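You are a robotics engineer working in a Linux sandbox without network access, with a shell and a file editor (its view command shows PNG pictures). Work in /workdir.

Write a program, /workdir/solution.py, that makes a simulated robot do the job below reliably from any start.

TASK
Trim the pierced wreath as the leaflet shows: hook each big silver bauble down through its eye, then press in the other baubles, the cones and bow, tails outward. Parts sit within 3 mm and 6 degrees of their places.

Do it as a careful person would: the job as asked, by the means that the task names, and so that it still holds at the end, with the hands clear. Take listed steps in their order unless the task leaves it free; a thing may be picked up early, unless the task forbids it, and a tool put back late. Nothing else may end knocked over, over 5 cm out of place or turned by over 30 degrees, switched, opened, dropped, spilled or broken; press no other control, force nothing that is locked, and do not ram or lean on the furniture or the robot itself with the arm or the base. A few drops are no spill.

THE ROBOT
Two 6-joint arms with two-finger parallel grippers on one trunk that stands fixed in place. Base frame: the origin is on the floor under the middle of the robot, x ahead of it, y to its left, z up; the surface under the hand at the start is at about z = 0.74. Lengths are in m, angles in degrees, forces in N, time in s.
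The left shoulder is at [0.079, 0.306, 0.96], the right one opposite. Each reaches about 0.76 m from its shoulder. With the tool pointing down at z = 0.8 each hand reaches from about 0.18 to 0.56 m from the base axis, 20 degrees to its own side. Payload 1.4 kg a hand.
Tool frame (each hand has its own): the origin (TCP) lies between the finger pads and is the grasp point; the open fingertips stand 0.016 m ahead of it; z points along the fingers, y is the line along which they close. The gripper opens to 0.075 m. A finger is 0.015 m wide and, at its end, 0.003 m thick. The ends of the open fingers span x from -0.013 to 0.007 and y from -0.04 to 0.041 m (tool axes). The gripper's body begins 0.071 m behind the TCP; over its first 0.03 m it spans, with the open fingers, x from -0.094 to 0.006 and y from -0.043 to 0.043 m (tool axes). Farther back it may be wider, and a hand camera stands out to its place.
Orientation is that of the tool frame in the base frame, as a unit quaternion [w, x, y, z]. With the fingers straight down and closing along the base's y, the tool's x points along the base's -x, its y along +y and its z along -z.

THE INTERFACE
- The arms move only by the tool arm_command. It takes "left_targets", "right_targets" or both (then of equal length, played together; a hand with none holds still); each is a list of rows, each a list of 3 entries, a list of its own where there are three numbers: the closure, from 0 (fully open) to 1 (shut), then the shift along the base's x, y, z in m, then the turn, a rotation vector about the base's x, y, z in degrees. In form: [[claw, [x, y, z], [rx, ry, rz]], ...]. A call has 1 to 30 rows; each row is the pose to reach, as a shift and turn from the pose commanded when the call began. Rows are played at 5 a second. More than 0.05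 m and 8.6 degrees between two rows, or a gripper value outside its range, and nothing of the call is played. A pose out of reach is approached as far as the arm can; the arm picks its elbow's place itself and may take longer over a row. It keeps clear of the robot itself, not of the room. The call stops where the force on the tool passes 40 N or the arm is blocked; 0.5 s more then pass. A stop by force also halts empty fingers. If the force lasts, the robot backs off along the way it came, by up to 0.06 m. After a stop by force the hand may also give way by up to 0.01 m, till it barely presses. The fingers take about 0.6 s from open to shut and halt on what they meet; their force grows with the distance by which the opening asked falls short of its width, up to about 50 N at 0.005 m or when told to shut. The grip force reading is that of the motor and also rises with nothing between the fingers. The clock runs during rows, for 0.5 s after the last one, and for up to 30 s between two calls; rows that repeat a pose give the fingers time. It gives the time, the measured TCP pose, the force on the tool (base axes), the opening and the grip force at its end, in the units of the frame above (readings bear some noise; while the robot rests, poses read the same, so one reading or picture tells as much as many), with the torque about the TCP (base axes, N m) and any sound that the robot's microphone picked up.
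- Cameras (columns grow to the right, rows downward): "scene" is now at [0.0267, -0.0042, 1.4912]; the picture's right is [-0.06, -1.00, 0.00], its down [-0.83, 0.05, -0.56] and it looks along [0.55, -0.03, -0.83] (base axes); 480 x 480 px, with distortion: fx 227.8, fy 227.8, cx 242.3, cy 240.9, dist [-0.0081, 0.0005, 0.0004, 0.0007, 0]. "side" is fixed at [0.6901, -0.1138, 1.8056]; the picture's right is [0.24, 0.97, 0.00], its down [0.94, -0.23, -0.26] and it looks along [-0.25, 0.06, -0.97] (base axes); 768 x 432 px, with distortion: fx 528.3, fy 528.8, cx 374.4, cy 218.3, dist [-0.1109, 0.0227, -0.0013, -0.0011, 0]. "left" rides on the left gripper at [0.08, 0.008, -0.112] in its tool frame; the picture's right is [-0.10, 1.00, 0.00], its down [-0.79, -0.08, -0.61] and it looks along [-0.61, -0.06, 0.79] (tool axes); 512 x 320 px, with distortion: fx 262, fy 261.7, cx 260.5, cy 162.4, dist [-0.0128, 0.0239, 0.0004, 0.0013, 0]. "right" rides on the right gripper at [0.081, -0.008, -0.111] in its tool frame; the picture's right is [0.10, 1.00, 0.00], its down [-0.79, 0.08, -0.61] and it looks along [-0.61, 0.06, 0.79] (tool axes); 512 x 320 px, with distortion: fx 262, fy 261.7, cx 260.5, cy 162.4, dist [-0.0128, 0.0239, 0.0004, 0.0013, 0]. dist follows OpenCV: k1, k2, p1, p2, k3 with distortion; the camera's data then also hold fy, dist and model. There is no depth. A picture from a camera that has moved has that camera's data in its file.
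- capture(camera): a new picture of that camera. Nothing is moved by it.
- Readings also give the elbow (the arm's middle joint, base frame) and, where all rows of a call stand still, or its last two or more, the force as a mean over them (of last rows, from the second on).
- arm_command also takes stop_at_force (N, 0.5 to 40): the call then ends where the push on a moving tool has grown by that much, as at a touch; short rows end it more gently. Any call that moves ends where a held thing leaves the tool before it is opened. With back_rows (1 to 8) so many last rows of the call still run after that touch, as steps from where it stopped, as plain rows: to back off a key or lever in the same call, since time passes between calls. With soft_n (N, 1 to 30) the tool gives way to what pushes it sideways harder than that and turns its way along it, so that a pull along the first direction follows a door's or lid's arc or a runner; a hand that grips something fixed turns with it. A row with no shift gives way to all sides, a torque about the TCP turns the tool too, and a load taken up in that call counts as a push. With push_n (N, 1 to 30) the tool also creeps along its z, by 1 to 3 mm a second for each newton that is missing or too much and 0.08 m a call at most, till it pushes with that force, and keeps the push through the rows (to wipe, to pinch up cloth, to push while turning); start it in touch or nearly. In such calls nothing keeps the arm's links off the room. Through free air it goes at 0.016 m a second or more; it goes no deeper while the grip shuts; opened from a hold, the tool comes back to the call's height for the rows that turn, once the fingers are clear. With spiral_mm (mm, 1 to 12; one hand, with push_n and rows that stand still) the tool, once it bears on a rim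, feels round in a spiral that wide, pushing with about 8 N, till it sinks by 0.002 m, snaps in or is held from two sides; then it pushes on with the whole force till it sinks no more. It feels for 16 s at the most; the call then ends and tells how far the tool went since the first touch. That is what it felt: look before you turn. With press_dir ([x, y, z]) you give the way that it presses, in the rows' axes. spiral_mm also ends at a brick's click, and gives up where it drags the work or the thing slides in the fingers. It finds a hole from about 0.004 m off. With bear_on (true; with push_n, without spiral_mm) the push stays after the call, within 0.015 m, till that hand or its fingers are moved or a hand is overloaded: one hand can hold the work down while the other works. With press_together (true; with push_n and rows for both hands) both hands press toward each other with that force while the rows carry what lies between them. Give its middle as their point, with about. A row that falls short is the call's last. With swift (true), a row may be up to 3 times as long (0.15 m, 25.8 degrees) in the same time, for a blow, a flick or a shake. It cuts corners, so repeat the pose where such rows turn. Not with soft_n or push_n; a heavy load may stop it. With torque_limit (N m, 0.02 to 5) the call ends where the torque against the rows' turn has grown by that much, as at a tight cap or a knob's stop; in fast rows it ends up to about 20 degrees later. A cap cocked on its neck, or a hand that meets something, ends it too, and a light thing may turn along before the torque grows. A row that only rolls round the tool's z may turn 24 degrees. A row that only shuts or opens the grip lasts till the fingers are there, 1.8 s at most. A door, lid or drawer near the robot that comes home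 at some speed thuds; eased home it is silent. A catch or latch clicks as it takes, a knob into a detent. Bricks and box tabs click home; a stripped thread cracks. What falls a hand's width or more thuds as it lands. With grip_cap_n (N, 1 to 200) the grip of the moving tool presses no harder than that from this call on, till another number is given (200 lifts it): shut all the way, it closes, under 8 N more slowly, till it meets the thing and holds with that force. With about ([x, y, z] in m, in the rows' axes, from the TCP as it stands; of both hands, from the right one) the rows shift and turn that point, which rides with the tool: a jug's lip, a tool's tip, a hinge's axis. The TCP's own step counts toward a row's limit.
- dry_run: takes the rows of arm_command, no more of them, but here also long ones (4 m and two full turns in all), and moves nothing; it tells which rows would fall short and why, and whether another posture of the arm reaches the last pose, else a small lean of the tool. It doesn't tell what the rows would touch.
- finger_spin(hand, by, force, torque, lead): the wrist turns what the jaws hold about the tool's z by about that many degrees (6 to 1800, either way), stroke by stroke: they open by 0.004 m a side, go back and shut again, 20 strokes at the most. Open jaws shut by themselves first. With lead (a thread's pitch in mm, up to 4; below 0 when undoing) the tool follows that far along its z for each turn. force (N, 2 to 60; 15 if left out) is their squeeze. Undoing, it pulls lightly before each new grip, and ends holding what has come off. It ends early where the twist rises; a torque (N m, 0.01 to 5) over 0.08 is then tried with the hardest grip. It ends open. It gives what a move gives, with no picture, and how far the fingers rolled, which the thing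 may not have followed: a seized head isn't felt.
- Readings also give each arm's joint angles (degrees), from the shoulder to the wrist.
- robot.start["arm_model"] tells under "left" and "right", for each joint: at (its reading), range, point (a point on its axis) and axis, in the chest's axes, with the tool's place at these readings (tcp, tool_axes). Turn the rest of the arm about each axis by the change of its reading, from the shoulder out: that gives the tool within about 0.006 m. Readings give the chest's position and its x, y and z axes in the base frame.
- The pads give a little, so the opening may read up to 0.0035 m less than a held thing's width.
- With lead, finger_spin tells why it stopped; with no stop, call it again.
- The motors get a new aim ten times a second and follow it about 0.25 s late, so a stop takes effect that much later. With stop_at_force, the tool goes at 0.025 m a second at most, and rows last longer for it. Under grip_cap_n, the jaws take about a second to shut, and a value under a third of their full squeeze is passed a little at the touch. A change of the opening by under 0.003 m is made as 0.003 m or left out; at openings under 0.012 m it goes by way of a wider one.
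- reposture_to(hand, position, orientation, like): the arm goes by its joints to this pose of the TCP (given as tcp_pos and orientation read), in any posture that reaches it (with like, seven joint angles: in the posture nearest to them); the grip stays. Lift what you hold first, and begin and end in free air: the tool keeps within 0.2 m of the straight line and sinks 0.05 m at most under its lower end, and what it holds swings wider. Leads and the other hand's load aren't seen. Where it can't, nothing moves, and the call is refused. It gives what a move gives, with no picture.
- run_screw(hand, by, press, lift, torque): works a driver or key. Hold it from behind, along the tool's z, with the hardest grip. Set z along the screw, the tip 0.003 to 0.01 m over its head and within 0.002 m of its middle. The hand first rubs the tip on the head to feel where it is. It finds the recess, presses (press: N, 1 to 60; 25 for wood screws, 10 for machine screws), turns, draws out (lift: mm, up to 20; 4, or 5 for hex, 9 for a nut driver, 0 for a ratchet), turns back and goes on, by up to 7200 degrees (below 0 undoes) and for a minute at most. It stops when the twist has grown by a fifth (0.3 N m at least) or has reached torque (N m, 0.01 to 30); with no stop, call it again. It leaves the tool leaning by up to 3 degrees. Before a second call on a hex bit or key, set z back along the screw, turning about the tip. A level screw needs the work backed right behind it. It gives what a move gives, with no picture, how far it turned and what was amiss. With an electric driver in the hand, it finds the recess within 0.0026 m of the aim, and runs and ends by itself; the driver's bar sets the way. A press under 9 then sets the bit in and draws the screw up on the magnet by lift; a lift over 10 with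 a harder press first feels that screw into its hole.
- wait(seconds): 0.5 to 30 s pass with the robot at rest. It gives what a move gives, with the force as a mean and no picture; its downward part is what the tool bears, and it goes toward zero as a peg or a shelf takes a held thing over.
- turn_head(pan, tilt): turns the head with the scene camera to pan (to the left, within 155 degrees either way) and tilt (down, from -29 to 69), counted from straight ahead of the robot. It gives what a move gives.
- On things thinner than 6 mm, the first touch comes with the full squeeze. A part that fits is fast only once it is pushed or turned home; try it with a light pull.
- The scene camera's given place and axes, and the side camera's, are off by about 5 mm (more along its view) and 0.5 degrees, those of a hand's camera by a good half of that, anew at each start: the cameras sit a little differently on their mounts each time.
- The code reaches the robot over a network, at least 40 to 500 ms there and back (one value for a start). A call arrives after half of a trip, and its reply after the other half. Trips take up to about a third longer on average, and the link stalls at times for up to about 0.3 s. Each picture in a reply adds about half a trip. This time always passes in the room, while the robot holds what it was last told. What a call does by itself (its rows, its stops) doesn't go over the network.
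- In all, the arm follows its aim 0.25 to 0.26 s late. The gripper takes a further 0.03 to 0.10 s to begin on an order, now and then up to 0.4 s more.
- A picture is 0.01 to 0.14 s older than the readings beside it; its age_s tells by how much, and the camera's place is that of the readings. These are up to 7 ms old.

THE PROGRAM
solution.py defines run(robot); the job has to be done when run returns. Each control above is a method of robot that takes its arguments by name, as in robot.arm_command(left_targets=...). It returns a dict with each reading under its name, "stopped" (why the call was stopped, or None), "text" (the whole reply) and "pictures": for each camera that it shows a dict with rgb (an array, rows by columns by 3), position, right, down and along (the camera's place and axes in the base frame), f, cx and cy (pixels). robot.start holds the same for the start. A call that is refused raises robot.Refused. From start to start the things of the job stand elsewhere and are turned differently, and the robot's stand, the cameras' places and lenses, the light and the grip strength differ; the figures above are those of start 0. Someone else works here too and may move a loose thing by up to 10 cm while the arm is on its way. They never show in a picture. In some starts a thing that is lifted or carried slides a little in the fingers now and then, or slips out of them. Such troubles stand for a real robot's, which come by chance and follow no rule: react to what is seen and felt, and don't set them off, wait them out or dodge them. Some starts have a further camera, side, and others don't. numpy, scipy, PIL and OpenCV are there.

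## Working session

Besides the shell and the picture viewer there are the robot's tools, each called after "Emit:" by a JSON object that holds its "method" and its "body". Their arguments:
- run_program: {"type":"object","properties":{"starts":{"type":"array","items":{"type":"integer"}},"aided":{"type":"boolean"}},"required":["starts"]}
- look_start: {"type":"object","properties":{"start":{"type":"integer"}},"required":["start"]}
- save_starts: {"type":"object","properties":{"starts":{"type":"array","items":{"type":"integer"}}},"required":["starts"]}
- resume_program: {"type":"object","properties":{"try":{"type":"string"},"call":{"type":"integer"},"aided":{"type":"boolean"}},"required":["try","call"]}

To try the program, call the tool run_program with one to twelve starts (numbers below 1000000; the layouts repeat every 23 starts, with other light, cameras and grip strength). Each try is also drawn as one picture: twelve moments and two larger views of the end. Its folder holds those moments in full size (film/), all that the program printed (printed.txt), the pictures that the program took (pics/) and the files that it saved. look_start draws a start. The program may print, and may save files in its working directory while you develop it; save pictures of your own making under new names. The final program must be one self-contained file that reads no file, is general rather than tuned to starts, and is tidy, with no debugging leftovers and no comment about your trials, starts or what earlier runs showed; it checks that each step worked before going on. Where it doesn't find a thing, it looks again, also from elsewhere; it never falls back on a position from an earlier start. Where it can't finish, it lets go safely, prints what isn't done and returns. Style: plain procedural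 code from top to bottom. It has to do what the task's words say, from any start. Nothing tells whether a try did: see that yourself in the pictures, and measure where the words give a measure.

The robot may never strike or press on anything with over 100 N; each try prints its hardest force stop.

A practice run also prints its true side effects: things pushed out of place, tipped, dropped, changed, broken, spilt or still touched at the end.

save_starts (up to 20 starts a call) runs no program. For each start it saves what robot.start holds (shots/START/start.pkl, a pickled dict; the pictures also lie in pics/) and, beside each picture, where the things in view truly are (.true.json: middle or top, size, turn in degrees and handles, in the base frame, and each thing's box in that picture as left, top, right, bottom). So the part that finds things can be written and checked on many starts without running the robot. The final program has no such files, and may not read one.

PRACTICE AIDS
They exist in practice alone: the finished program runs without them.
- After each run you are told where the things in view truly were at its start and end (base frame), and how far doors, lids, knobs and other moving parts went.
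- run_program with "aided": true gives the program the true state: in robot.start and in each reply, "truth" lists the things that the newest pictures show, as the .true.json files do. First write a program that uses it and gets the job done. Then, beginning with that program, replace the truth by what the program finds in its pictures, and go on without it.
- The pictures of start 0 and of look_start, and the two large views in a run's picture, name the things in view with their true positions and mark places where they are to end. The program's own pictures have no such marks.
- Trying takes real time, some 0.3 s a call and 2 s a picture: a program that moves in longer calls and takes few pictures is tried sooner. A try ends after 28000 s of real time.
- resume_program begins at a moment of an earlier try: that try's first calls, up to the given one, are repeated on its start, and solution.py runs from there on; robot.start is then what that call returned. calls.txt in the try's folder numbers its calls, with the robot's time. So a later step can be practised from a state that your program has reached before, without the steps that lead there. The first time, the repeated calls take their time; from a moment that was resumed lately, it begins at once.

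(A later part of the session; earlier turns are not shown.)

```bash
cd /workdir && cat src/i_carry.py
```

```text
# ---------------------------------------------------------------- taking and putting

FIRM_GRIP, LEG_GRIP, LIGHT_GRIP = 35, 12, 8
GIVE = {"hook": 2 * MM}
TURNS_IN_HAND = (0, 9, -9, 18, -18, 30, -30, 44, -44)


def approach(part, leg, gap):
    """Bring the open hand over a part and see from there just where it is; gives the correction to the wreath's frame."""
    arm, goal = leg.arm, part.pose @ leg.grip
    hover = joints_for(arm, shifted(goal, APPROACH * way_out(goal)))
    make_way(arm, hover)
    set_fingers(arm, gap)
    travel(arm, hover)
    check_boards([view := look(arm)])
    correction = register(view) if is_on_wreath(part.pose) else np.eye(4)
    fit = fit_part(part, [view], part.pose, spring([1.2 * MM, 1.2 * MM, 0.4 * MM], 0.7 * DEG), (6, 4, 3, 2))
    print("  before the grip", difference(fit.pose, part.pose) * np.repeat([1e3, 1 / DEG], 3), fit.met, fit.expected)  #D
    if fit.met.sum() < 0.35 * fit.expected.sum():
        raise Trouble(f"the {part.kind} part has moved")
    part.pose = settled(part.shape, fit.pose)
    return correction


def touch_down(arm, goal):
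    """Lower the fingertips onto what lies under the pose goal; if they slide or stay high, do it again."""
    aimed = goal
    for attempts_left in (2, 1, 0):
        near = on_arc(arm, aimed, PINCH, 2.5 * MM)
        glide(arm, near)
        steer(arm, near, PINCH, MM, 2 * MM)
        sink(arm, aimed, PINCH)
        bear(arm, -3 * UP, PINCH)
        if miss_at(arm, goal, PINCH)[2] < -1.5 * MM:
            bear(arm, -5 * UP, PINCH)
        relax(arm)
        miss = miss_at(arm, goal, PINCH)[:3]
        if miss[2] < -(4 + 2 * attempts_left) * MM:
            raise Trouble(f"the {arm.name} hand does not get down")
        if norm(miss[:2]) < 2 * MM and miss[2] > -2.5 * MM or not attempts_left:
            return
        print("  slid", miss * 1e3)  #D
        glide(arm, shifted(tool_of(arm), 4 * MM * UP))
        aimed = shifted(aimed, miss * [0.5, 0.5, 0])


def reach_in(arm, goal, way, low):
    """Bring the hand into a pose from the given way; where that is low, down till the fingertips touch."""
    ready = short_of(arm, goal, PINCH, 0.022 * way)
    glide(arm, ready, PINCH, 0.008)
    steer(arm, ready, PINCH, 1.5 * MM, 5 * MM)
    if low:
        touch_down(arm, goal)
    else:
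        glide(arm, goal)
        steer(arm, goal, PINCH, MM, 2 * MM)
    dev_show(arm, "at grip %s" % (miss_at(arm, goal, PINCH) * np.repeat([1e3, 1 / DEG], 3)))  #D


def is_low(part, leg):
    """Whether the fingertips come down on what the part lies on."""
    return placed(part.pose @ leg.grip, hand_spheres(leg.width))[:, 2].min() - support(part.pose[None, :3, 3])[0][0] < 2 * MM


def is_askew(leg):
    return norm(difference(leg.grip, leg.squared)[3:]) > 3 * DEG


def back_off(arm, width, way):
    """Open the fingers a little beyond a width and draw them back along a way."""
    relax(arm)
    set_fingers(arm, max(arm.gap + 0.002, width) + 2 * RELEASE)
    start = tool_of(arm)
    glide(arm, short_of(arm, start, PINCH, 0.022 * way))
    glide(arm, shifted(start, APPROACH * way), PINCH, 0.008)


def close_on(part, leg, T, way, low):
    """Bring the fingers around a part at the pose T and shut them on it."""
    arm = leg.arm
    try:
        reach_in(arm, T @ leg.grip, way, low)
        off = difference(inverse(tool_of(arm)) @ T, inverse(leg.grip))
        set_fingers(arm, 0, grip_cap_n=LIGHT_GRIP if is_askew(leg) else LEG_GRIP if by_legs(part, leg.width) else FIRM_GRIP)
        dev_show(arm, "closed on %.1f" % (leg.width * 1e3))  #D
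        if not leg.width - GIVE.get(part.kind, 0.005) < arm.gap < leg.width + 0.003 + 0.002 * is_askew(leg):
            raise Trouble(f"the {part.kind} part was not gripped as planned")
    except Trouble:
        back_off(arm, leg.width + PLAY, way)
        raise
    part.holder, part.width, part.gap = arm, leg.width, arm.gap
    part.in_hand = nudged(inverse(leg.grip), off * [1, 0, not low, 0, 1, 0])


def take(part, leg):
    """Grip a part as planned; gives the correction from the arm's frame to the wreath's."""
    correction = approach(part, leg, leg.width + 2 * PLAY)
    T = inverse(correction) @ part.pose
    close_on(part, leg, T, way_out(T @ leg.grip), is_low(part, leg))
    return correction


def rake(part, stroke):
    """Push or draw a lying part with the fingertips to where it is easier to grip."""
    arm, correction = stroke.arm, approach(part, stroke, stroke.width)
    start, low = inverse(correction) @ part.pose @ stroke.grip, is_low(part, stroke)
    try:
        reach_in(arm, start, way_out(start), low)
        part.pose, part.strokes = stroke.rests[0], part.strokes + 1
        for shift in np.linspace(0, stroke.shift, int(norm(stroke.shift) / 0.025) + 2)[1:]:
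            glide(arm, shifted(start, shift - low * MM * UP), PINCH, 0.004)
        dev_show(arm, "raked %s" % (miss_at(arm, shifted(start, stroke.shift), PINCH)[:3] * 1e3))  #D
    finally:
        end = tool_of(arm)
        glide(arm, shifted(end, 0.01 * way_up(end) - 0.002 * unit(stroke.shift)))
        glide(arm, shifted(end, APPROACH * way_up(end)), PINCH, 0.008)


def has_slipped(part):
    """Whether the fingers have closed further on a held part: it may then hang in them any way, or be gone."""
    return abs(part.holder.gap - part.gap) > 0.001 + 0.05 * part.gap


def check_grip(part):
    if has_slipped(part):
        raise Trouble(f"the {part.kind} part has slipped in the fingers")


def set_upright(part):
    """Right a gripped part that leans in a hole: if it were pulled so, it would jam and take the hole along."""
    arm = part.holder
    pivot = carry(part.in_hand, part.shape.marks[:1] + 0.01 * UP)[0]
    lean = np.cross((tool_of(arm) @ part.in_hand)[:3, 2], UP)
    if norm(lean) > 1.5 * DEG:
        goal = nudged(tool_of(arm) @ pose(pivot), np.r_[MM * UP, lean]) @ pose(-pivot)
        glide(arm, goal, pivot)
        steer(arm, goal, pivot, MM, 3 * MM)


def is_inserted(part):
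    """Whether the stem or leg of a held part is in a hole of the wreath."""
    return part.kind != "silver" and depth_of(part, tool_of(part.holder) @ part.in_hand) > 3 * MM


def draw_out(part):
    """Draw a held part straight up from the wreath; if that comes along, put it back and let go."""
    arm, inserted = part.holder, is_inserted(part)
    start, tip = tool_of(arm), carry(part.in_hand, part.shape.marks[:1])[0]
    glide(arm, shifted(start, (depth_of(part, start @ part.in_hand) + 0.01) * UP), tip, 0.003)
    if inserted:
        world.wreath_sure = False
        try:
            register(look(arm))
        except WreathLost:
            glide(arm, start, tip)
            let_go(part)
            raise


def lift(part, leg):
    """Lift a gripped part; if it slips, put it back."""
    arm, standing = part.holder, part.kind != "silver" and part.pose[2, 2] > np.cos(15 * DEG)
    start, tip = tool_of(arm), carry(part.in_hand, part.shape.marks[:1])[0] if standing else PINCH
    if standing:
        set_upright(part)
    upright = tool_of(arm)
    if is_inserted(part):
        draw_out(part)
    try:
        glide(arm, shifted(upright, 0.04 * way_up(upright)), tip, 0.004 if standing else 0.007)
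        if is_askew(leg):
            set_fingers(arm, 0, grip_cap_n=FIRM_GRIP)
            part.gap, part.in_hand = max(arm.gap, part.width - 0.002), inverse(leg.squared)
        check_grip(part)
    except Trouble:
        glide(arm, shifted(start, 0.002 * UP), tip)
        let_go(part)
        raise
    part.presses, part.snapped = 0, False


def clear_of_hand(arm, eyes, points):
    """Whether the line of sight from each eye through each point passes the arm's gripper with a margin."""
    frame = inverse(tool_of(arm))
    eyes, points = carry(frame, eyes)[:, None], carry(frame, points)
    clear = np.ones((len(eyes), len(points)), bool)
    for piece in gripper_pieces(arm.gap) + BODY_PIECES:
        faces = np.unique(ConvexHull(piece).equations.round(5), axis=0)
        slope = (points - eyes) @ faces[:, :3].T + 1e-12
        meets = (2.5 * MM - faces[:, 3] - eyes @ faces[:, :3].T) / slope
        clear &= np.where(slope < 0, meets, 0).max(-1) > np.where(slope > 0, meets, np.inf).min(-1)
    return clear


def watch(part, fit):
    """A picture of a held part's stem, leg or eye from the other hand, across the way in which its fit is doubtful."""
    holder, arm = part.holder, other_arm(part.holder)
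    marks = carry(tool_of(holder) @ part.in_hand, np.linspace(part.shape.marks[0], part.shape.root, 6))
    q, cameras = standpoints(arm, marks[2], 0.14, 0.42, 72 * DEG)
    eyes, earlier = cameras[:, :3, 3], unit(np.array([view.pose[:3, 3] for view in part.views]) - marks[2])
    sights, doubtful = unit(eyes - marks[2]), np.r_[np.linalg.eigh(tip_doubt(part, fit))[1][:, 1], 0]
    across = np.cross(doubtful, unit(marks[0] - marks[-1])) if part.kind != "silver" else UP
    shown = clear_of_hand(holder, eyes, marks) * (0.5 + 0.5 * plain_behind(eyes, marks))
    body = placed(tool_of(holder) @ part.in_hand, part.shape.spheres[part.shape.spheres[:, 3] > 0.01])
    shown *= np.array([in_sight(mark, eyes, body) for mark in marks]).T
    merit = (5 * np.abs(sights @ across) + 4 * np.minimum(norm(sights[:, None] - earlier).min(1), 0.5)
             - norm(eyes - marks[2]) / 0.07)
    best = safe_ones(arm, q, merit + 10 * shown.mean(1), 80)
    covers = np.vstack([body] + part_spheres())
    shown = [(shown[i] * in_sight(eyes[i], marks, covers)).mean() for i in best]
    return look_from_best(arm, q[best], merit[best] + 10 * np.array(shown))


def fit_in_hand(part, views, tool, angles):
    """The best fit of a held part, which may have slid in the fingers or turned about the line between them."""
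    R, free = np.kron(np.eye(2), tool[:3, :3]), 8 * DEG if part.kind in ("red", "gold") or part.width < 0.005 else 2 * DEG
    stiffness = R @ spring([1.5 * MM, 0.4 * MM * views[0].slack, 1.5 * MM], [free, 5 * DEG, free]) @ R.T
    fits, merits = [], []
    for angle in angles:
        turned = pose(PINCH) @ turn(1, angle * DEG) @ pose(-PINCH)
        fits.append(fit := fit_part(part, views, tool @ turned @ part.in_hand, stiffness))
        merits.append(merit_of(part.shape, fit) - abs(angle) / 4)
        if is_certain(part, fit) and angle == 0:
            break
    return fits[np.argmax(merits)]


def tip_doubt(part, fit):
    """The covariance of where a fit has the part's tip, as seen from above."""
    lever = np.c_[np.eye(3), np.cross(np.eye(3), fit.pose[:3, :3] @ part.shape.marks[0]).T][:2]
    return lever @ fit.covariance @ lever.T


def is_certain(part, fit):
    """Whether a fit has clearly met the part's stem, leg or eye, from sides enough to tell where its tip is."""
    return proof_of(part.shape, fit) > 9 and np.linalg.eigvalsh(tip_doubt(part, fit))[1] < (1.1 * MM) ** 2


def accept_in_hand(part, fit, tool):
    """Go by a fit of a held part from now on; if that is poor, the part counts as slipped."""
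    if share_met(fit) < 0.3:
        part.gap = OPENING
        raise Trouble(f"the {part.kind} part is not seen in the fingers")
    part.in_hand = inverse(tool) @ fit.pose


def measure_in_hand(part):
    """See from both hands how a part sits in the fingers; gives the correction from the arm's frame to the wreath's."""
    arm = part.holder
    part.views = [look(arm)]
    correction = register(part.views[0])
    tool = correction @ tool_of(arm)
    fit = fit_in_hand(part, part.views, tool, [0])
    for _ in range(3):
        try:
            part.views.append(view := watch(part, fit))
        except Trouble as trouble:
            print(trouble)
            continue
        register(view)
        fit = fit_in_hand(part, part.views, tool, TURNS_IN_HAND)
        print("  in hand", difference(inverse(tool) @ fit.pose, part.in_hand) * np.repeat([1e3, 1 / DEG], 3), fit.met, fit.expected, "proof %.0f" % proof_of(part.shape, fit), "doubt", np.linalg.eigvalsh(tip_doubt(part, fit)) ** .5 * 1e3, dev_truth(part))  #D
        if is_certain(part, fit):
            break
    dev_mark("hand", part, fit.pose, tool)  #D
    if not world.wreath_sure and not any(view.registered for view in part.views):
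        raise WreathLost("the wreath is not made out")
    accept_in_hand(part, fit, tool)
    return correction


def depth_of(part, rest):
    """How far a part at rest reaches into the wreath."""
    spheres = placed(rest, part.shape.spheres)
    return max(WREATH_TOP - (spheres[:, 2] - spheres[:, 3]).min(), 0) * is_on_wreath(rest)


def spun_to_suit(part, rest):
    """A resting pose of a round part, spun about its axis so that the hand turns least."""
    if part.kind in ROUND:
        R = rest[:3, :3].T @ (tool_of(part.holder) @ part.in_hand)[:3, :3]
        return rest @ turn(2, np.arctan2(R[1, 0] - R[0, 1], R[0, 0] + R[1, 1]))
    return rest


def lower(part, rest, correction):
    """Bring a held part down to its rest; tells whether it went in."""
    arm, depth = part.holder, depth_of(part, rest)
    goal = inverse(correction) @ rest @ inverse(part.in_hand)
    tip = carry(part.in_hand, part.shape.marks[:1] * (part.kind != "silver"))[0]
    loose = part.kind == "silver" or not depth
    mouth = goal if loose else shifted(goal, (depth - MM) * UP)
    if joint_room(joints_for(arm, shifted(goal, np.multiply.outer([-0.003, depth + 0.012], UP)))).min() < 0:
        raise Trouble(f"the {arm.name} arm does not reach down")
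    above = on_arc(arm, mouth, tip, 4.5 * MM)
    ready = short_of(arm, above, tip, 0.008 * UP)
    glide(arm, ready, tip)
    steer(arm, ready, tip, 1.5 * MM, 4 * MM)
    glide(arm, above, tip)
    steer(arm, above, tip)
    dev_show(arm, "above %s" % (miss_at(arm, above, tip) * np.repeat([1e3, 1 / DEG], 3)))  #D
    stays = sink(arm, shifted(mouth, -3 * MM * UP * (not loose)), tip)
    dev_show(arm, "sunk %s stays %.1f" % (miss_at(arm, mouth, tip) * np.repeat([1e3, 1 / DEG], 3), stays * 1e3))  #D
    if loose:
        bear(arm, -3 * UP * (depth > 0), tip)
        dev_show(arm, "bears %s" % (miss_at(arm, goal, tip) * np.repeat([1e3, 1 / DEG], 3)))  #D
        return -miss_at(arm, goal, tip)[2] < 3 * MM
    for force in (2, 4, 7):
        if stays < 1.5 * MM:
            glide(arm, shifted(tool_of(arm), miss_at(arm, goal, tip)[2] * UP), tip, 0.003)
        bear(arm, -force * UP, tip)
        dev_show(arm, "bears %.1f %s" % (force, miss_at(arm, goal, tip) * np.repeat([1e3, 1 / DEG], 3)))  #D
        stays = -miss_at(arm, mouth, tip)[2] + 3 * MM
        if norm(miss_at(arm, goal, tip)[:2]) > 6 * MM:
            return False
        if -miss_at(arm, goal, tip)[2] < 0.45 * depth:
            return True
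    return False


def press(part, arm, point):
    """Push down harder and harder till something snaps home. An aim far beyond the tool would stop the arm as blocked,
    so the pushes are short and no harder than its posture allows."""
    levers = leverage(arm, arm.q, point)[:3]
    most = 0.2 / norm(levers @ (levers[2] / STIFFNESS))
    part.presses += 1
    for force in (8, 14, 20, 26, 32):
        if "snap" not in world.heard and not part.snapped:
            bear(arm, -4 * UP, point, -min(force, most) * UP)
            dev_show(arm, "press %d" % min(force, most))  #D
    relax(arm)


def has_snapped(part, place):
    """Whether a part was heard to snap home; it then counts as placed, unless it is to be turned a certain way."""
    part.snapped |= "snap" in world.heard
    if part.snapped and part.kind != "bow":
        part.place = place
    return part.snapped


def let_go(part):
    arm = part.holder
    part.pose, part.holder = tool_of(arm) @ part.in_hand, None
    back_off(arm, part.width, way_out(tool_of(arm)))


def hand_over(part, taker):
    """Pass a held part to the other hand, which takes it as planned."""
    giver, arm, width = part.holder, taker.arm, part.width
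    meeting = plan_meeting(part, taker)
    make_way(giver, meeting)
    travel(giver, meeting)
    check_grip(part)
    tool = tool_of(giver)
    set_fingers(arm, taker.width + 2 * PASS_PLAY)
    travel(arm, joints_for(arm, tool @ part.in_hand @ taker.grip @ pose(-STANDOFF * UP)))
    part.views = [look(giver), view := look(arm)]
    view.slack = 3
    if by_legs(part, width):
        view.free = np.maximum(view.free, blot(view, [carry(tool @ part.in_hand, part.shape.solids[0])], 16))
    fit = fit_in_hand(part, part.views, tool, TURNS_IN_HAND)
    print("  to pass", difference(inverse(tool) @ fit.pose, part.in_hand) * np.repeat([1e3, 1 / DEG], 3), fit.met, fit.expected, "proof %.0f" % proof_of(part.shape, fit), dev_truth(part))  #D
    dev_mark("pass", part, fit.pose, tool)  #D
    accept_in_hand(part, fit, tool)
    if room_between((part.in_hand @ taker.grip)[None], np.array([width]), np.array([taker.width]))[0] < MM:
        raise Trouble(f"the {part.kind} part has moved in the fingers")
    view.slack = 0.3
    T = fit_part(part, [view], fit.pose, spring(1.5 * MM, 0.3 * DEG), (6, 4, 3, 2)).pose
    close_on(part, taker, T, -(T @ taker.grip)[:3, 2], False)
    back_off(giver, width, -tool[:3, 2])


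def check_eye(hook, place):
    """Make sure in the pictures of a held hook that the eye of the bauble in a place still lies over the hole."""
    bauble, home = part_at(place), goals(place)[0]
    fit = fit_part(bauble, hook.views, home, spring(MM, [3 * DEG, 3 * DEG, 10 * DEG]))
    off, proof = carry(fit.pose, bauble.shape.marks)[0] - carry(home, bauble.shape.marks)[0], proof_of(bauble.shape, fit)
    print("  eye", off * 1e3, fit.met, fit.expected, "proof %.0f" % proof)  #D
    gone = fit.met[0] < 0.4 * fit.expected[0] - 10 or proof < -14
    if (gone or proof > 9 and norm(off[:2]) > 3.5 * MM) and not bauble.doubted:
        bauble.doubted, bauble.place = True, None
        set_down(hook)
        raise Trouble("the silver bauble's eye is not over the hole")


def put(part, leg, place):
    """Carry a held part to its next rest on the way to a place, and leave it there."""
    arm = part.holder
    for _ in range(4):
        if leg.taker:
            return hand_over(part, leg.taker)
        depth = depth_of(part, leg.rest)
        hover = joints_for(arm, shifted(leg.rest, (depth + 0.016) * UP) @ inverse(part.in_hand))
        make_way(arm, hover)
        travel(arm, hover)
        check_grip(part)
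        if not depth:
            check_boards([look(arm)])
        correction = measure_in_hand(part) if depth else np.eye(4)
        leg.rest = spun_to_suit(part, leg.rest)
        if norm(difference(inverse(correction) @ leg.rest, tool_of(arm) @ part.in_hand)[3:]) < 5 * DEG:
            break
        leg = plan(part, goals(place)) or leg
    else:
        raise Trouble(f"the {part.kind} part keeps turning in the fingers")
    if leg.home and part.kind == "hook":
        check_eye(part, place - 3)
    world.heard = ""
    if not lower(part, shifted(leg.rest, leg.lift * UP), correction):
        relax(arm)
        draw_out(part)
        raise Trouble(f"the {part.kind} part does not go in")
    if leg.home and not leg.lift and part.kind != "silver":
        press(part, arm, carry(part.in_hand, part.shape.marks[:1])[0])
    home = leg.home and has_snapped(part, place)
    print("  left at", difference(correction @ tool_of(arm) @ part.in_hand, leg.rest) * np.repeat([1e3, 1 / DEG], 3))  #D
    let_go(part)
    part.pose, part.failures = shifted(leg.rest, leg.lift * UP * (leg.home and not home)), 0


def turn_home(part, place, correction):
    """Turn a gripped part that already stands in its place till it is as it should be, and press it home."""
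    arm, pivot = part.holder, carry(part.in_hand, part.shape.marks[:1] * [1, 1, 0.5] * (part.kind != "silver"))[0]
    rest = nearest_goal(part, place)
    goal = inverse(correction) @ rest @ inverse(part.in_hand)
    level = shifted(goal, (MM - miss_at(arm, goal, pivot)[2]) * UP)
    world.heard = ""
    glide(arm, level, pivot)
    steer(arm, level, pivot, MM, 3 * MM)
    dev_show(arm, "turned %s" % (miss_at(arm, goal, pivot) * np.repeat([1e3, 1 / DEG], 3)))  #D
    bear(arm, -3 * UP, pivot)
    if part.kind != "silver":
        press(part, arm, pivot)
        has_snapped(part, place)
    let_go(part)
    part.pose = rest


def set_down(part):
    """Leave a held part on a free spot of the table, however it is held; a ball inside the ring, where it cannot roll off."""
    if is_inserted(part):
        return let_go(part)
    arm, count = part.holder, 2000
    T = np.concatenate([turn(2, any_angles(count)) @ tool_of(arm), downward(count, 40 * DEG)])
    inside = np.arange(2 * count) % 4 < 1
    T[:, :2, 3] = world.wreath[:2, 3] + random.uniform([-0.2, -0.4], [0.15, 0.3], (2 * count, 2)) * (1 - 0.9 * inside[:, None])
    spheres = placed(T, np.vstack([hand_spheres(arm.gap + 0.008), load_spheres(arm)]))
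    drop = (spheres[..., 2] - spheres[..., 3]).min(1) - TABLE - 0.003
    T[:, 2, 3], spheres[..., 2] = T[:, 2, 3] - drop, spheres[..., 2] - drop[:, None]
    centres = (T @ part.in_hand)[:, :3, 3]
    heights, within = support(centres)
    q, hover = joints_for(arm, T), joints_for(arm, shifted(T, APPROACH * UP))
    room = np.min([room_of(spheres, part, 0.02), within / 3, link_room(arm, q, part)], 0) - (heights > TABLE)
    effort = strain(q) + strain(hover) + joint_distance(arm.q, np.nan_to_num(q)) / 4 - inside * (part.shape.radius > 0)
    best = np.argmax(np.minimum(room, 0.02) - 10 * np.maximum(0.004 - room, 0) - 0.5 * centres[:, 2] - effort / 100)
    make_way(arm, hover[best])
    travel(arm, hover[best])
    glide(arm, T[best])
    let_go(part)
    part.pose[2, 3] = min(part.pose[2, 3], TABLE + part.shape.core + 0.005)


def poke(part, place):
    """Press a part that stands in its place home with the fingertips."""
    rest = nearest_goal(part, place)
    leg = plan_poke(part, rest)
    arm, correction = leg.arm, approach(part, leg, leg.width)
    T = inverse(correction) @ part.pose
    point = carry(inverse(leg.grip), np.array([POKES[part.kind][0]]) * MM)[0]
    goal = pose(carry(T @ leg.grip, point[None])[0], (rest @ leg.grip)[:3, :3]) @ pose(-point)
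    near = on_arc(arm, goal, point, 3.5 * MM)
    ready = short_of(arm, near, point, 0.012 * UP)
    glide(arm, ready, point, 0.008)
    steer(arm, ready, point, 1.5 * MM, 4 * MM)
    glide(arm, near, point)
    steer(arm, near, point, MM, 2 * MM)
    world.heard = ""
    dev_show(arm, "poke from %s" % (miss_at(arm, goal, point) * np.repeat([1e3, 1 / DEG], 3)))  #D
    sink(arm, goal, point)
    bear(arm, -3 * UP, point)
    press(part, arm, point)
    if has_snapped(part, place):
        part.pose = rest
    glide(arm, shifted(tool_of(arm), 0.015 * UP))
    glide(arm, shifted(goal, APPROACH * UP), PINCH, 0.008)
```

```bash
cd /workdir && cat src/h_plan.py | head -c 29000
```

```text
# ---------------------------------------------------------------- planning grips

TIP, TIP_HALF = 16 * MM, 7.2 * MM
PLAY, PASS_PLAY, RELEASE = 4.5 * MM, 6.5 * MM, 2 * MM
APPROACH, STANDOFF = 0.045, 0.06
# How high each part's origin lies over the wreath's top when it is home, and how it lies on the table.
SEATS = {"silver": [0, 0, 22.2], "hook": [9, 0, 15.3], "red": [0, 0, 20.3], "gold": [0, 0, 20.3], "cone": [0, 0, 15.5],
         "bow": [8, 0, 10]}
LYING = {"silver": [], "hook": [turn(0, 90 * DEG), turn(0, -90 * DEG)], "red": [turn(1, 58 * DEG)],
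         "gold": [turn(1, 58 * DEG)], "cone": [turn(1, 90 * DEG)], "bow": [turn(1, 26 * DEG)]}
ROUND = ("red", "gold", "cone")
# A hook holds whichever way it is turned; the way that the leaflet shows is preferred by so much.
HOOK_HEADING, HOOK_PREFERENCE = 120 * DEG, 1.0
WORK_LIMITS = LIMITS + np.array([[2, 2, 7, 3, 3, 3], [-2, -2, -2, -3, -3, -3]]) * DEG
# Heights over its seat at which a part may be let go, to be pressed home afterwards, and what that costs.
LIFTS = {"hook": [(9 * MM, 2.5)], "cone": [(9 * MM, 1)]}
# Where the fingertips press on each part, and how far apart, in mm.
POKES = {"hook": ([-1, 0, 6.15], 0), "cone": ([0, 0, 22.5], 9), "red": ([0, 0, 18.7], 16), "gold": ([0, 0, 19.3], 16),
         "bow": ([-8, 0, 7], 0)}


def seat(kind, angle, spin):
    """The pose of a part that is home in the place at an angle of the wreath, turned by spin."""
    return world.wreath @ pose(polar(HOLE_CIRCLE, angle * DEG)) @ turn(2, spin) @ pose(np.array(SEATS[kind]) * MM)


def goals(place):
    """The poses in which a part may end in its place, first the one that the leaflet shows."""
    kind, angle = PLACES[place]
    if kind == "silver":
        return seat(kind, angle, heading(polar(1, PLACES[place + 3][1] * DEG) - polar(1, angle * DEG)))[None]
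    return seat(kind, angle, angle * DEG)[None] if kind == "bow" else seat(kind, angle, HOOK_HEADING + np.arange(24) * 15 * DEG)


def nearest_goal(part, place):
    """The pose at home that is nearest to a part's."""
    if len(goals(place)) == 1:
        return goals(place)[0]
    R = world.wreath[:3, :3].T @ part.pose[:3, :3]
    return seat(part.kind, PLACES[place][1], np.arctan2(R[1, 0] - R[0, 1], R[0, 0] + R[1, 1]))


def pinches(frames, width, depth, up=None, cost=0.0):
    """Grips that close along the y axes of frames, with the fingertips reaching by depth past their origins."""
    count = len(frames)
    G = frames @ turn(1, any_angles(count)) @ turn(2, np.pi * random.integers(2, size=count))
    rise = np.tile(-UP, (count, 1)) if up is None else np.array(up) @ G[:, :3, :3]
    rise = rise * -np.sign(rise[:, 2:])
    along = -TIP_HALF * np.clip(rise[:, 0] / 0.42, -1, 1)
    height = random.uniform(*depth, count) * MM - along * rise[:, 0] - TIP_HALF * np.abs(rise[:, 0])
    height -= (width / 2 + PLAY + 3 * MM) * np.abs(rise[:, 1])
    G = G @ pose(-(np.c_[along, np.zeros(count), np.full(count, TIP)] + rise * height[:, None]))
    return G, np.full(count, width), np.full(count, cost)


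def at(count, centre, spins, other=None):
    """Upright frames at a point of a part, or between two, in mm, turned by angles from a range in degrees."""
    centres = random.uniform(centre, centre if other is None else other, (count, 3))
    return pose(centres * MM) @ turn(2, random.uniform(*spins, count) * DEG)


def sample_grips(shape):
    """Many tool poses in a part's frame at which it can be pinched, their widths and costs."""
    any_way, along, across, flat, count = (-180, 180), (0, 0), (90, 90), [0, 1, 0], 10000
    if shape.radius:
        sets = [pinches(pose(np.zeros(3), Rotation.random(5 * count, random).as_matrix()), 2 * shape.radius, (6, 11))]
    elif shape.kind == "cone":
        sets = [pinches(at(4 * count, [0, 0, 0], any_way), 0.0265, (6, 10)),
                pinches(at(count, [0, 0, -25], any_way), 0.0042, (3, 4), cost=0.5)]
    elif shape.kind == "hook":
        sets = [pinches(at(count, [0, 0, -14.5], across, [0, 0, -12]), 0.0194, (3.6, 3.6), flat),
                pinches(at(count // 4, [0, 0, -12], across, [0, 0, -4]), 0.0194, (3.6, 3.6), flat, 0.4),
                pinches(at(count, [-1, 0, 1], along, [2, 0, 1]), 0.0079, (1.5, 4))]
    else:
        sets = [pinches(at(count, [-8, 0, 0], across), 0.0195, (2, 4), UP)]
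    return (np.concatenate(column) for column in zip(*sets))


def useful_grips(part, ends):
    """Grips at which the fingers meet only what they are to hold, many of which suit where the part is or belongs.
    The bow may first be pinched askew; it then squares itself to the fingers."""
    poses, widths, costs = sample_grips(part.shape)
    askew = random.uniform(-15, 15, len(poses)) * (part.kind == "bow") * random.integers(2, size=len(poses))
    firsts = poses @ pose(TIP * UP) @ turn(0, askew * DEG) @ pose(-TIP * UP + np.abs(askew[:, None]) * UP * -0.07 * MM)
    chosen = [random.permutation(len(poses))[:2000]]
    for rest, G in ((part.pose, firsts), (ends[0], poses), (ends[len(ends) // 2], poses)):
        chosen.append(random.permutation(reachable(part, rest[None], G)[2])[:400])
    g = np.unique(np.concatenate(chosen))
    for G, gap, room in ((poses, 0, -1.5 * MM), (firsts, 2 * PLAY, 0)):
        hand = placed(G[g], hand_spheres(widths[g] + gap))
        distance = distance_to_spheres(hand[..., :3].reshape(-1, 3), part.shape.spheres).reshape(len(g), -1)
        g = g[(distance - hand[..., 3]).min(1) > room]
    return Record(poses=poses[g], firsts=firsts[g], widths=widths[g], costs=costs[g] + np.abs(askew[g]) / 12,
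                  rough=(part.kind == "hook") & (np.abs(poses[g, 1, 1]) < 0.9))


def support(points):
    """The height of the wreath, board or table under each point, and how far that is within the space for loose parts."""
    corners = np.array(list(itertools.product((-1, 1), (-1, 1), (0,))))
    things = [carry(world.boxes[name][0], corners * world.boxes[name][1]) for name in BOARDS]
    things += [part.pose[:3, 3] for part in world.parts if not part.holder]
    things.append(carry(world.wreath, polar(0.16, np.arange(12) * 30 * DEG)))
    hull = cv2.convexHull(np.vstack(things)[:, :2].astype(np.float32))
    heights = np.full(len(points), TABLE)
    within = np.array([cv2.pointPolygonTest(hull, (float(x), float(y)), True) for x, y in points[:, :2]])
    for name in BOARDS:
        local = carry(inverse(world.boxes[name][0]), points)[:, :2]
        inside = (BOARDS[name][1] - np.abs(local)).min(1)
        hollow = norm(local[:, None] - DIMPLES).min(1) - BORES["silver"] if name == "left" else 1
        heights[inside > 0], within[inside > 0] = BOARD_TOP, np.minimum(inside, hollow)[inside > 0]
    on_wreath = np.abs(norm(points[:, :2] - world.wreath[:2, 3]) - HOLE_CIRCLE) < 0.023
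    heights[on_wreath], within[on_wreath] = WREATH_TOP, 0
    return heights, within


def stations(part):
    """Poses in which a part can be set down to be taken anew: in a free place of the wreath, or lying."""
    kind, shape = part.kind, part.shape
    taken = np.array([other.pose[:3, 3] for other in world.parts if other is not part]).reshape(-1, 3)
    spins = np.arange(24) * 15 * DEG
    poses = [seat(kind, angle, spins + random.uniform()) for host, angle in PLACES if host == kind == "silver"
             and (norm(taken - carry(world.wreath, polar(HOLE_CIRCLE, angle * DEG)[None])) > 0.03).all()]
    if kind == "silver" and not part.holder:
        poses.append(pose(part.pose[:3, 3]) @ turn(2, spins))
    lyings = LYING[kind]
    if kind in ("red", "gold") and part.pose[2, 2] < 0:
        lyings = lyings + [turn(1, np.arccos(part.pose[2, 2]) - 45 * DEG)]
    for lying in lyings:
        count = 4000
        T = turn(2, any_angles(count)) @ lying @ turn(2, any_angles(count) * (kind in ROUND))
        T[:, :2, 3] = world.wreath[:2, 3] + random.uniform([-0.25, -0.48], [0.2, 0.4], (count, 2))
        heights, within = support(T[:, :3, 3])
        ends = support(carry(T, shape.marks[:1])[:, 0])
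        T[:, 2, 3] = heights - (carry(lying, shape.spheres[:, :3])[:, 2] - shape.spheres[:, 3]).min()
        T = T[(within > 0.004 + shape.core * (heights > TABLE)) & (ends[0] == heights) & (ends[1] > 0)]
        T = T[room_of(placed(shifted(T, 0.015 * UP), shape.spheres), part, 0.02) > 0.0145]
        far = np.max([norm((T[:, :3, 3] - arm.shoulder)[:, :2]) for arm in world.arms.values()], 0)
        poses.append(T[np.argsort(far * random.uniform(1, 1.8, len(T)))[:200 // len(lyings)]])
    return np.concatenate(poses + [np.zeros((0, 4, 4))])


def room_of(spheres, part, far):
    """How far each set of spheres keeps from everything but the table and the given part, up to about far."""
    distance = distance_to_room(spheres[..., :3].reshape(-1, 3), part_spheres(part), far + spheres[..., 3].max(initial=0))
    return (distance.reshape(spheres.shape[:-1]) - spheres[..., 3]).min(-1)


def strain(q):
    """The cost of working at the joint angles q: endless at the joints' limits."""
    room = joint_room(q, WORK_LIMITS)
    return np.where(room > 0, np.maximum(1 - room / (12 * DEG), 0) ** 2, np.inf)


def link_room(arm, q, part):
    """How much room an arm has above its hand at the joint angles q, up to 2 cm."""
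    links = link_spheres(arm, np.nan_to_num(q))
    return np.minimum(room_of(links, part, 0.02), (links[..., 2] - links[..., 3]).min(-1) - TABLE)


def hand_room(hand, part, fingers, low):
    """How much room sets of the hand's spheres have; fingertips that reach low down may touch what the part lies on."""
    tips, body = hand[:, fingers] + np.multiply.outer(low, [0, 0, 0.006, 0])[:, None], hand[:, ~fingers] + [0, 0, 0, 0.004]
    return np.min([np.minimum((spheres[..., 2] - spheres[..., 3]).min(1) - TABLE, room_of(spheres, part, 0.006))
                   for spheres in (tips, body)], 0)


def by_legs(part, width):
    return part.kind == "hook" and width > 0.01


def lies_low(part, rests):
    return (part.kind == "hook") & (np.abs(rests[..., 2, 1]) > 0.9)


def crowding(arm, part, rests, grips, widths, play):
    """The further cost of grips for what the hand comes near, there and on its way in and out."""
    T, room, effort = rests @ grips, np.full(len(grips), 0.006), np.zeros(len(grips))
    for out, up in ((0, 0), (0.008, 0), (APPROACH, 0), (0.018, 0), (0.03, 0), (0, 0.02), (0, 0.045)):
        live = np.flatnonzero((room > 0.5 * MM) & np.isfinite(effort))
        if not len(live):
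            break
        poses = shifted(T[live], up * way_up(T[live]) + out * way_out(T[live]))
        q = joints_for(arm, poses)
        effort[live] = np.maximum(effort[live], strain(q))
        if out in (0, APPROACH):
            room[live] = np.minimum(room[live], link_room(arm, q, part) - 0.008)
        hand = placed(poses, hand_spheres(widths[live] + 2 * play[live] * (not up)))
        room[live] = np.minimum(room[live], hand_room(hand, part, hand_spheres(0)[:, 2] > -0.04, lies_low(part, rests[live])))
        if out:
            own = placed(inverse(rests[live]), hand)
            distance = distance_to_spheres(own[..., :3].reshape(-1, 3), part.shape.spheres).reshape(len(live), -1)
            room[live] *= (distance - own[..., 3]).min(1) > -0.5 * MM
    return np.where(room > 0.5 * MM, 2 * (1 - room / 0.006) ** 2 + effort, np.inf)


HAND_CORNERS = np.vstack([BODY_POINTS[[0, 4, 25, 29, -2, -1]], np.array([[-96, 20, -51, 3], [-96, -20, -51, 3],
                                                                         [-30, 0, -10, 0]]) * MM])


def reachable(part, rests, grips):
    """The arms, rests and grips that go together by a quick check, and the cost of each such set."""
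    corners = placed(grips, HAND_CORNERS)
    heights = np.einsum("ri,gci->rgc", rests[:, 2, :3], corners[..., :3]) + rests[:, 2, 3, None, None] - corners[..., 3]
    steep = rests[:, 2, :3] @ grips[:, :3, 2].T < -np.where(lies_low(part, rests), 0.8, 0.4)[:, None]
    r, g = np.nonzero((heights.min(2) > TABLE) & steep)
    tools, slant_cost = rests[r] @ grips[g], np.where(lies_low(part, rests[r]), 6, 0.6)
    costs = np.array([strain(backward(arm, tools) - arm.errors[:6]) for arm in world.arms.values()])
    some = np.flatnonzero(np.isfinite(costs).any(0))
    room = hand_room(placed(tools[some], HAND_CORNERS), part, HAND_CORNERS[:, 2] > -0.04, lies_low(part, rests[r[some]]))
    costs[:, some[room < 0.5 * MM]] = np.inf
    a, e = np.nonzero(np.isfinite(costs))
    return a, r[e], g[e], costs[a, e] + 1 + slant_cost[e] * (1 + tools[e, 2, 2]) + random.uniform(0, 0.05, len(e))


def meetings(arm, spot):
    """Tool poses low over the middle of the table, many over a spot, at which an arm can offer a part to the other."""
    T = pose(random.uniform([0.26, -0.2, 0.83], [0.52, 0.2, 0.96], (40000, 3))) @ downward(40000, 85 * DEG)
    T[::2, :2, 3] = random.normal(spot[:2, 3], 0.035, (20000, 2))
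    return T[strain(backward(arm, T)) < 0.5]


def distance_to_fingers(points, gap):
    """How far points in the tool frame are from the fingers at an opening."""
    x, y, z = np.moveaxis(points, -1, 0)
    y, front, thickness = np.abs(y) - gap / 2, np.interp(z, FINGER_Z, FINGER_FRONT), np.interp(z, FINGER_Z, FINGER_THICKNESS)
    outside = np.array([np.maximum(0.7 * (front - x), x - FINGER_BACK), np.maximum(-y, y - thickness), z - TIP])
    return np.sqrt((np.maximum(outside, 0) ** 2).sum(0)) + np.minimum(outside.max(0), 0)


def room_between(relative, given, taken):
    """How much room two hands leave each other on a part. The taking one is at the poses relative to the giving one,
    and the two hold the part by the given and taken widths."""
    bodies = placed(relative, BODY_POINTS)
    distance = distance_to_spheres(bodies[..., :3].reshape(-1, 3), BODY_POINTS).reshape(len(bodies), -1)
    rooms = [(distance - bodies[..., 3]).min(1) - 0.015]
    for gaps in ((given, taken), (given, taken + 2 * PASS_PLAY), (given + 2 * RELEASE, taken)):
        for T, (own, other) in ((relative, gaps), (inverse(relative), gaps[::-1])):
            hand = placed(T, hand_spheres(other))
            rooms.append((distance_to_fingers(hand[..., :3], own[:, None]) - 1.5 * hand[..., 3]).min(1))
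    return np.min(rooms, 0)


# A part's way is sought in a graph. Its nodes are each arm's grips and then the poses in which the part may rest:
# first where it is, then where it may end. On an edge it is taken, put down or passed from hand to hand.
EDGE = np.dtype([("tail", int), ("head", int), ("cost", float), ("lift", float), ("checked", bool)])


def add_edges(graph, tails, heads, costs, lift=0.0):
    edges = np.zeros(len(costs), EDGE)
    edges["tail"], edges["head"], edges["cost"], edges["lift"] = tails, heads, costs, lift
    graph.edges = np.concatenate([graph.edges, edges])


def add_rests(graph, which, taking, putting, lift=0.0, toll=0.0):
    """Add the edges on which the part is taken from some of its rests, or put there."""
    grips = graph.grips.poses if putting else graph.grips.firsts
    for some in np.array_split(which, len(which) // 25 + 1):
        a, r, g, costs = reachable(graph.part, shifted(graph.rests[some], lift * UP), grips)
        hands, rests = a * graph.size + g, 2 * graph.size + some[r]
        if taking:
            add_edges(graph, rests, hands, costs + graph.grips.costs[g])
        if putting:
            tolls = toll + 3 * graph.grips.rough[g] + HOOK_PREFERENCE * (graph.part.kind == "hook") * (rests != graph.goals[0])
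            add_edges(graph, hands, rests, costs + tolls * np.isin(rests, graph.goals), lift)


def add_passes(graph):
    """Add edges on which the part is passed on, from grips that are easy to come by to grips that lead on well."""
    edges, size = graph.edges, graph.size
    graph.meetings = [meetings(arm, world.wreath)[:300] for arm in world.arms.values()]
    hands, outer = np.minimum(edges["tail"], edges["head"]), is_outer(graph)
    for group in itertools.product((hands < size, hands >= size), (edges["tail"] == hands, edges["head"] == hands)):
        check_edges(graph, random.permutation(np.flatnonzero(outer & group[0] & group[1] & ~edges["checked"]))[:250])
    behind, ahead = (cost[:2 * size].reshape(2, size) for cost in costs_to_ends(graph, edges[edges["checked"] | ~outer]))
    for a in (0, 1):
        orders = [np.argsort(cost)[:np.isfinite(cost).sum()] for cost in (behind[a], ahead[1 - a])]
        given, taken = (np.r_[order[:50], random.permutation(order[50:])[:40]] for order in orders)
        cosines = np.einsum("aik,bik->kab", graph.grips.poses[given, :3, :3], graph.grips.poses[taken, :3, :3])
        i, j = np.nonzero((np.abs(cosines[1]) < 0.6) & (np.abs(cosines[2]) < 0.55))
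        add_edges(graph, a * size + given[i], (1 - a) * size + taken[j], 1.2 + 3 * graph.grips.rough[taken[j]] + cosines[2, i, j] ** 2)


def is_outer(graph):
    """Which edges take the part from where it is or put it where it may end."""
    rests = np.maximum(graph.edges["tail"], graph.edges["head"]) - 2 * graph.size
    return (rests >= 0) & (rests <= len(graph.goals))


def check_edges(graph, which):
    """Add to the costs of edges for what the hands come near."""
    edges, grips, size = graph.edges[which], graph.grips, graph.size
    hands, rests = np.minimum(edges["tail"], edges["head"]), np.maximum(edges["tail"], edges["head"]) - 2 * size
    taking, g = edges["head"] == hands, hands % size
    for a, arm in enumerate(world.arms.values()):
        if (own := (rests >= 0) & (hands // size == a)).any():
            poses = np.where(taking[own, None, None], grips.firsts[g[own]], grips.poses[g[own]])
            edges["cost"][own] += crowding(arm, graph.part, shifted(graph.rests[rests[own]], edges["lift"][own, None] * UP),
                                           poses, grips.widths[g[own]], np.where(taking[own], PLAY, RELEASE))
        if (own := (rests < 0) & (edges["tail"] // size == a)).any():
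            given, taken = edges["tail"][own] % size, edges["head"][own] % size
            relative = inverse(grips.poses[given]) @ grips.poses[taken]
            room = room_between(relative, grips.widths[given], grips.widths[taken])
            reached = (strain(backward(other_arm(arm), graph.meetings[a] @ relative[:, None])) < 0.5).mean(1)
            costs = 3 * np.maximum(1 - room / 0.008, 0) ** 2 + np.maximum(1 - reached / 0.06, 0)
            edges["cost"][own] += np.where((room > 3 * MM) & (reached > 0.015), costs, np.inf)
    edges["checked"] = True
    graph.edges[which] = edges


def costs_to_ends(graph, edges):
    """The cost of the cheapest way from the start to each node, and from each node to a goal, in eight steps at most."""
    behind, ahead = np.full((2, 2 * graph.size + len(graph.rests)), np.inf)
    behind[graph.start], ahead[graph.goals] = 0, 0
    tails, heads, costs = (np.ascontiguousarray(edges[key]) for key in ("tail", "head", "cost"))
    for _ in range(8):
        np.minimum.at(behind, heads, behind[tails] + costs)
        np.minimum.at(ahead, tails, ahead[heads] + costs)
    return behind, ahead


def cheapest(graph):
    """The edges of the cheapest way through the graph. Only those of the most promising ways are checked for room."""
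    edges = graph.edges
    for _ in range(100):
        behind, ahead = costs_to_ends(graph, edges)
        through = behind[edges["tail"]] + edges["cost"] + ahead[edges["head"]]
        best = through < ahead[graph.start] + 1e-6
        if edges["checked"][best].all():
            return edges[best][np.unique(behind[edges["tail"][best]], return_index=True)[1]]
        urgency = np.where(edges["checked"], np.inf, through - 0.7 * is_outer(graph) - 100 * best)
        batch = np.argsort(urgency)[:120]
        check_edges(graph, batch[np.isfinite(urgency[batch])])
    return edges[:0]


def plan(part, ends):
    """The cheapest way to bring a part to one of the poses ends: the grip in which it is carried first,
    and the rest or the other hand's grip to which that leads. None if there is no way."""
    arms, grips = list(world.arms.values()), useful_grips(part, ends)
    rests, size = np.concatenate([part.pose[None], ends, stations(part)]), len(grips.poses)
    graph = Record(part=part, grips=grips, rests=rests, size=size, start=2 * size, edges=np.zeros(0, EDGE),
                   goals=2 * size + 1 + np.arange(len(ends)))
    if part.holder:
        grips.poses[0] = grips.firsts[0] = inverse(part.in_hand)
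        grips.widths[0], grips.rough[0] = part.width, by_legs(part, part.width)
        graph.start = size * (part.holder is arms[1])
    else:
        add_rests(graph, np.array([0]), True, False)
    for lift, toll in [(0, 0), *LIFTS.get(part.kind, ())]:
        add_rests(graph, 1 + np.arange(len(ends)), False, True, lift, toll)
    way = cheapest(graph)
    for enough, by_stations in ((3.6, False), (5.4, True)):
        if not len(way) or way["cost"].sum() > enough - bool(part.holder):
            if by_stations:
                add_rests(graph, np.arange(1 + len(ends), len(rests)), True, True)
            add_passes(graph)
            way = cheapest(graph)
    print("  plan cost %.2f" % way["cost"].sum(), "edges", len(graph.edges), "legs", [(("LR"[e["head"] // size], round(grips.widths[e["head"] % size] * 1e3)) if e["head"] < 2 * size else ("put", round(e["lift"] * 1e3))) + ((round(np.arccos(-(rests[max(e["head"], e["tail"]) - 2 * size] @ grips.poses[min(e["head"], e["tail"]) % size])[2, 2]) / DEG),) if max(e["head"], e["tail"]) >= 2 * size else ("pass",)) + (round(float(e["cost"]), 1),) for e in way])  #D
    if not len(way):
        print("  no plan", "at start", np.isfinite(graph.edges["cost"][graph.edges["tail"] == graph.start]).sum(), "at goal", np.isfinite(graph.edges["cost"][np.isin(graph.edges["head"], graph.goals)]).sum())  #D
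        return None

    def grip_at(node):
        return Record(arm=arms[node // size], grip=grips.firsts[node % size], squared=grips.poses[node % size],
                      width=grips.widths[node % size])

    edge = way[0 if part.holder else 1]
    leg = grip_at(edge["tail"])
    leg.taker = grip_at(edge["head"]) if edge["head"] < 2 * size else None
    leg.rest, leg.lift, leg.home = rests[max(edge["head"] - 2 * size, 0)], edge["lift"], edge["head"] in graph.goals
    return leg


def plan_meeting(part, taker):
    """Joint angles at which a held part can be taken over by the other hand; best where it can be picked up if it falls:
    a hook on the bare board, anything else in the ring."""
    giver, spots = part.holder, np.array([world.wreath] + [world.boxes["left"][0]] * (part.kind == "hook"))
    T = np.concatenate([meetings(giver, spot) for spot in spots])
    arms = [giver, giver, taker.arm, taker.arm]
    tools = [tool @ pose(-out * UP) for tool in (T, T @ part.in_hand @ taker.grip) for out in (0, STANDOFF)]
    q = np.array([joints_for(arm, tool) for arm, tool in zip(arms, tools)])
    centres = (T @ part.in_hand)[:, :3, 3]
    aside = norm(centres[:, None, :2] - spots[:, :2, 3])
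    aside = 8 * np.minimum(aside, 0.08) + 2 * aside - 0.3 * np.arange(len(spots))
    costs = strain(q).sum(0) + 6 * centres[:, 2] + aside.min(1)
    costs += 0.1 * np.nan_to_num(joint_distance(giver.q, q[0]))
    some = np.argsort(costs)[:min(np.isfinite(costs).sum(), 800)]
    bodies = [arm_spheres(arm, angles[some], 0.04) for arm, angles in zip(arms, q)]
    spheres = np.concatenate(bodies, 1)
    apart = np.min([(norm(one[:, :, None, :3] - other[:, None, :len(LINK_POINTS), :3]) - one[:, :, None, 3]
                     - other[:, None, :len(LINK_POINTS), 3]).min((1, 2)) for one, other in (bodies[::2], bodies[2::-2])], 0)
    room = np.min([room_of(spheres, part, 0.03), (spheres[..., 2] - spheres[..., 3]).min(1) - TABLE, apart - 0.015], 0)
    if room.max(initial=0) < 0.018:
        raise Trouble(f"there is no room to pass the {part.kind} part on")
    return q[0, some[np.argmin(costs[some] + 300 * np.maximum(0.03 - room, 0))]]


def plan_poke(part, rest):
    """The best way to press on the top of a part with the fingertips, down to a rest."""
    top, gap = POKES[part.kind]
    pokes, widths, _ = pinches(at(3000, top, (-180, 180)), gap * MM, (0, 0), UP)
    arms, (a, _, g, costs) = list(world.arms.values()), reachable(part, rest[None], pokes)
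    costs += 3 * (1 + pokes[g, 2, 2])
    for i, arm in enumerate(arms):
        own = a == i
        costs[own] += crowding(arm, part, rest[None][0 * g[own]], pokes[g[own]], widths[g[own]], 0 * g[own])
    if not np.isfinite(costs).any():
        raise Trouble(f"there is no room to press on the {part.kind} part")
    return Record(arm=arms[a[costs.argmin()]], grip=pokes[g[costs.argmin()]], width=gap * MM)


# ---------------------------------------------------------------- planning strokes

STROKES = np.arange(1, 10) * 0.01


def openness(part, centres):
    """How well spots suit a part that is to be gripped: near an arm, with room for the hand and safely on the table."""
    far = np.min([norm((centres - arm.shoulder)[:, :2]) for arm in world.arms.values()], 0)
    room = sum(distance_to_room(centres + height * UP, part_spheres(part), enough) for height, enough in ((0.005, 0.05), (0.11, 0.11)))
    return room - 2 * np.maximum(far - 0.48, 0) + np.minimum(support(centres)[1], 0) * 0.3


def grip_costs(part, rests):
    """The cost of the best grip found on a part at each of the rests, up to 4."""
    grips, least = useful_grips(part, rests), np.full(len(rests), 4.0)
    for some in np.array_split(np.arange(len(rests)), len(rests) // 25 + 1):
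        a, r, g, costs = reachable(part, rests[some], grips.firsts)
        tried = random.uniform(size=len(r)) * np.bincount(r)[r] < 25
        for i, arm in enumerate(world.arms.values()):
            if (own := tried & (a == i)).any():
                further = crowding(arm, part, rests[some[r[own]]], grips.firsts[g[own]], grips.widths[g[own]], PLAY + 0 * g[own])
                np.minimum.at(least, some[r[own]], costs[own] + further)
    return least


def stands_up(part):
    """Whether a part is a hook that stands on a narrow side of its bead."""
    return part.kind == "hook" and abs(part.pose[2, 1]) < 0.4


def sample_strokes(part, arm, gap):
    """Tool poses at which the fingertips stand just short of a lying part, and level directions in which they meet it."""
    own, tips = placed(part.pose, part.shape.spheres), hand_spheres(gap)[hand_spheres(0)[:, 2] > -0.012]
    ground, top = (own[:, 2] - own[:, 3]).min(), (own[:, 2] + own[:, 3]).max()
    T, count = downward(50000, 68 * DEG), 50000
    for narrowly in (False, True):
        T, ways = pose(np.zeros(3), T[random.integers(len(T), size=count), :3, :3]), polar(1, any_angles(count))
        heights = random.uniform(0.1, 0.7, count) * (top - ground)
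        if part.kind == "hook":
            heights[:] = 2.5 * MM * is_on_wreath(part.pose)
        if stands_up(part):
            ways[::2] = unit(part.pose[:3, 1] * [1, 1, 0]) * random.choice([-1, 1], (count // 2, 1))
            heights[::2] = 8 * MM + random.uniform(0, max(top - ground - 0.015, 0), count // 2)
        ends = carry(T, tips[tips[:, 2] == TIP, :3])
        spots = own[random.integers(len(own), size=count) * random.integers(2, size=count), :2] - ways[:, :2] * part.shape.core
        spots += random.normal(size=(count, 2)) * (0.5 * part.shape.core + 0.004) - ends[..., :2].mean(1)
        T[:, :3, 3] = np.c_[spots, ground + heights - ends[..., 2].min(1)]
        k = np.flatnonzero(np.isfinite(strain(joints_for(arm, T))))
        corners = placed(T[k], HAND_CORNERS)
        k = k[np.minimum(room_of(corners, part, 0.006), (corners[..., 2] - corners[..., 3]).min(1) - TABLE) > 3 * MM]
        if narrowly:
            before, after = (distance_to_fingers(carry(inverse(T[k]), own[:, :3] - run * ways[k, None]), gap) - own[:, 3]
                             for run in (0, 5 * MM))
            k = k[(before.min(1) > 2 * MM) & (after.min(1) < MM)]
            raised = 6 * MM * UP * (part.kind == "hook")
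            k = k[np.min([room_of(placed(shifted(T[k], run * ways[k] + raised), tips), part, 0.006) for run in (0, 0.015)], 0) > MM]
        T, ways = T[k], ways[k]
        if not len(k):
            break
    return T, ways


def pushed(part, T, ways, gap):
    """The poses of a lying part after strokes of each length, which start at the tool poses T, and whether no finger
    has ridden over it by then. A hook that lies flat swings about its bead; anything else just slides."""
    spheres, rows = placed(pose(np.zeros(3), part.pose[:3, :3]), part.shape.spheres), np.arange(len(T))
    shifts, spins, rests, sound = np.zeros((len(T), 3)), np.zeros(len(T)), [], [np.ones(len(T), bool)]
    gyration, gap = (4.7 * MM if part.kind == "hook" and not stands_up(part) else 1) ** 2, gap or -0.004
    for step in range(1, 25 * len(STROKES) + 1):
        levers = carry(turn(2, spins), spheres[:, :3])
        local = (levers + (part.pose[:3, 3] + shifts - T[:, :3, 3] - ways * step * STROKES[0] / 25)[:, None]) @ T[:, :3, :3]
        k = (distance_to_fingers(local, gap) - sphere
```

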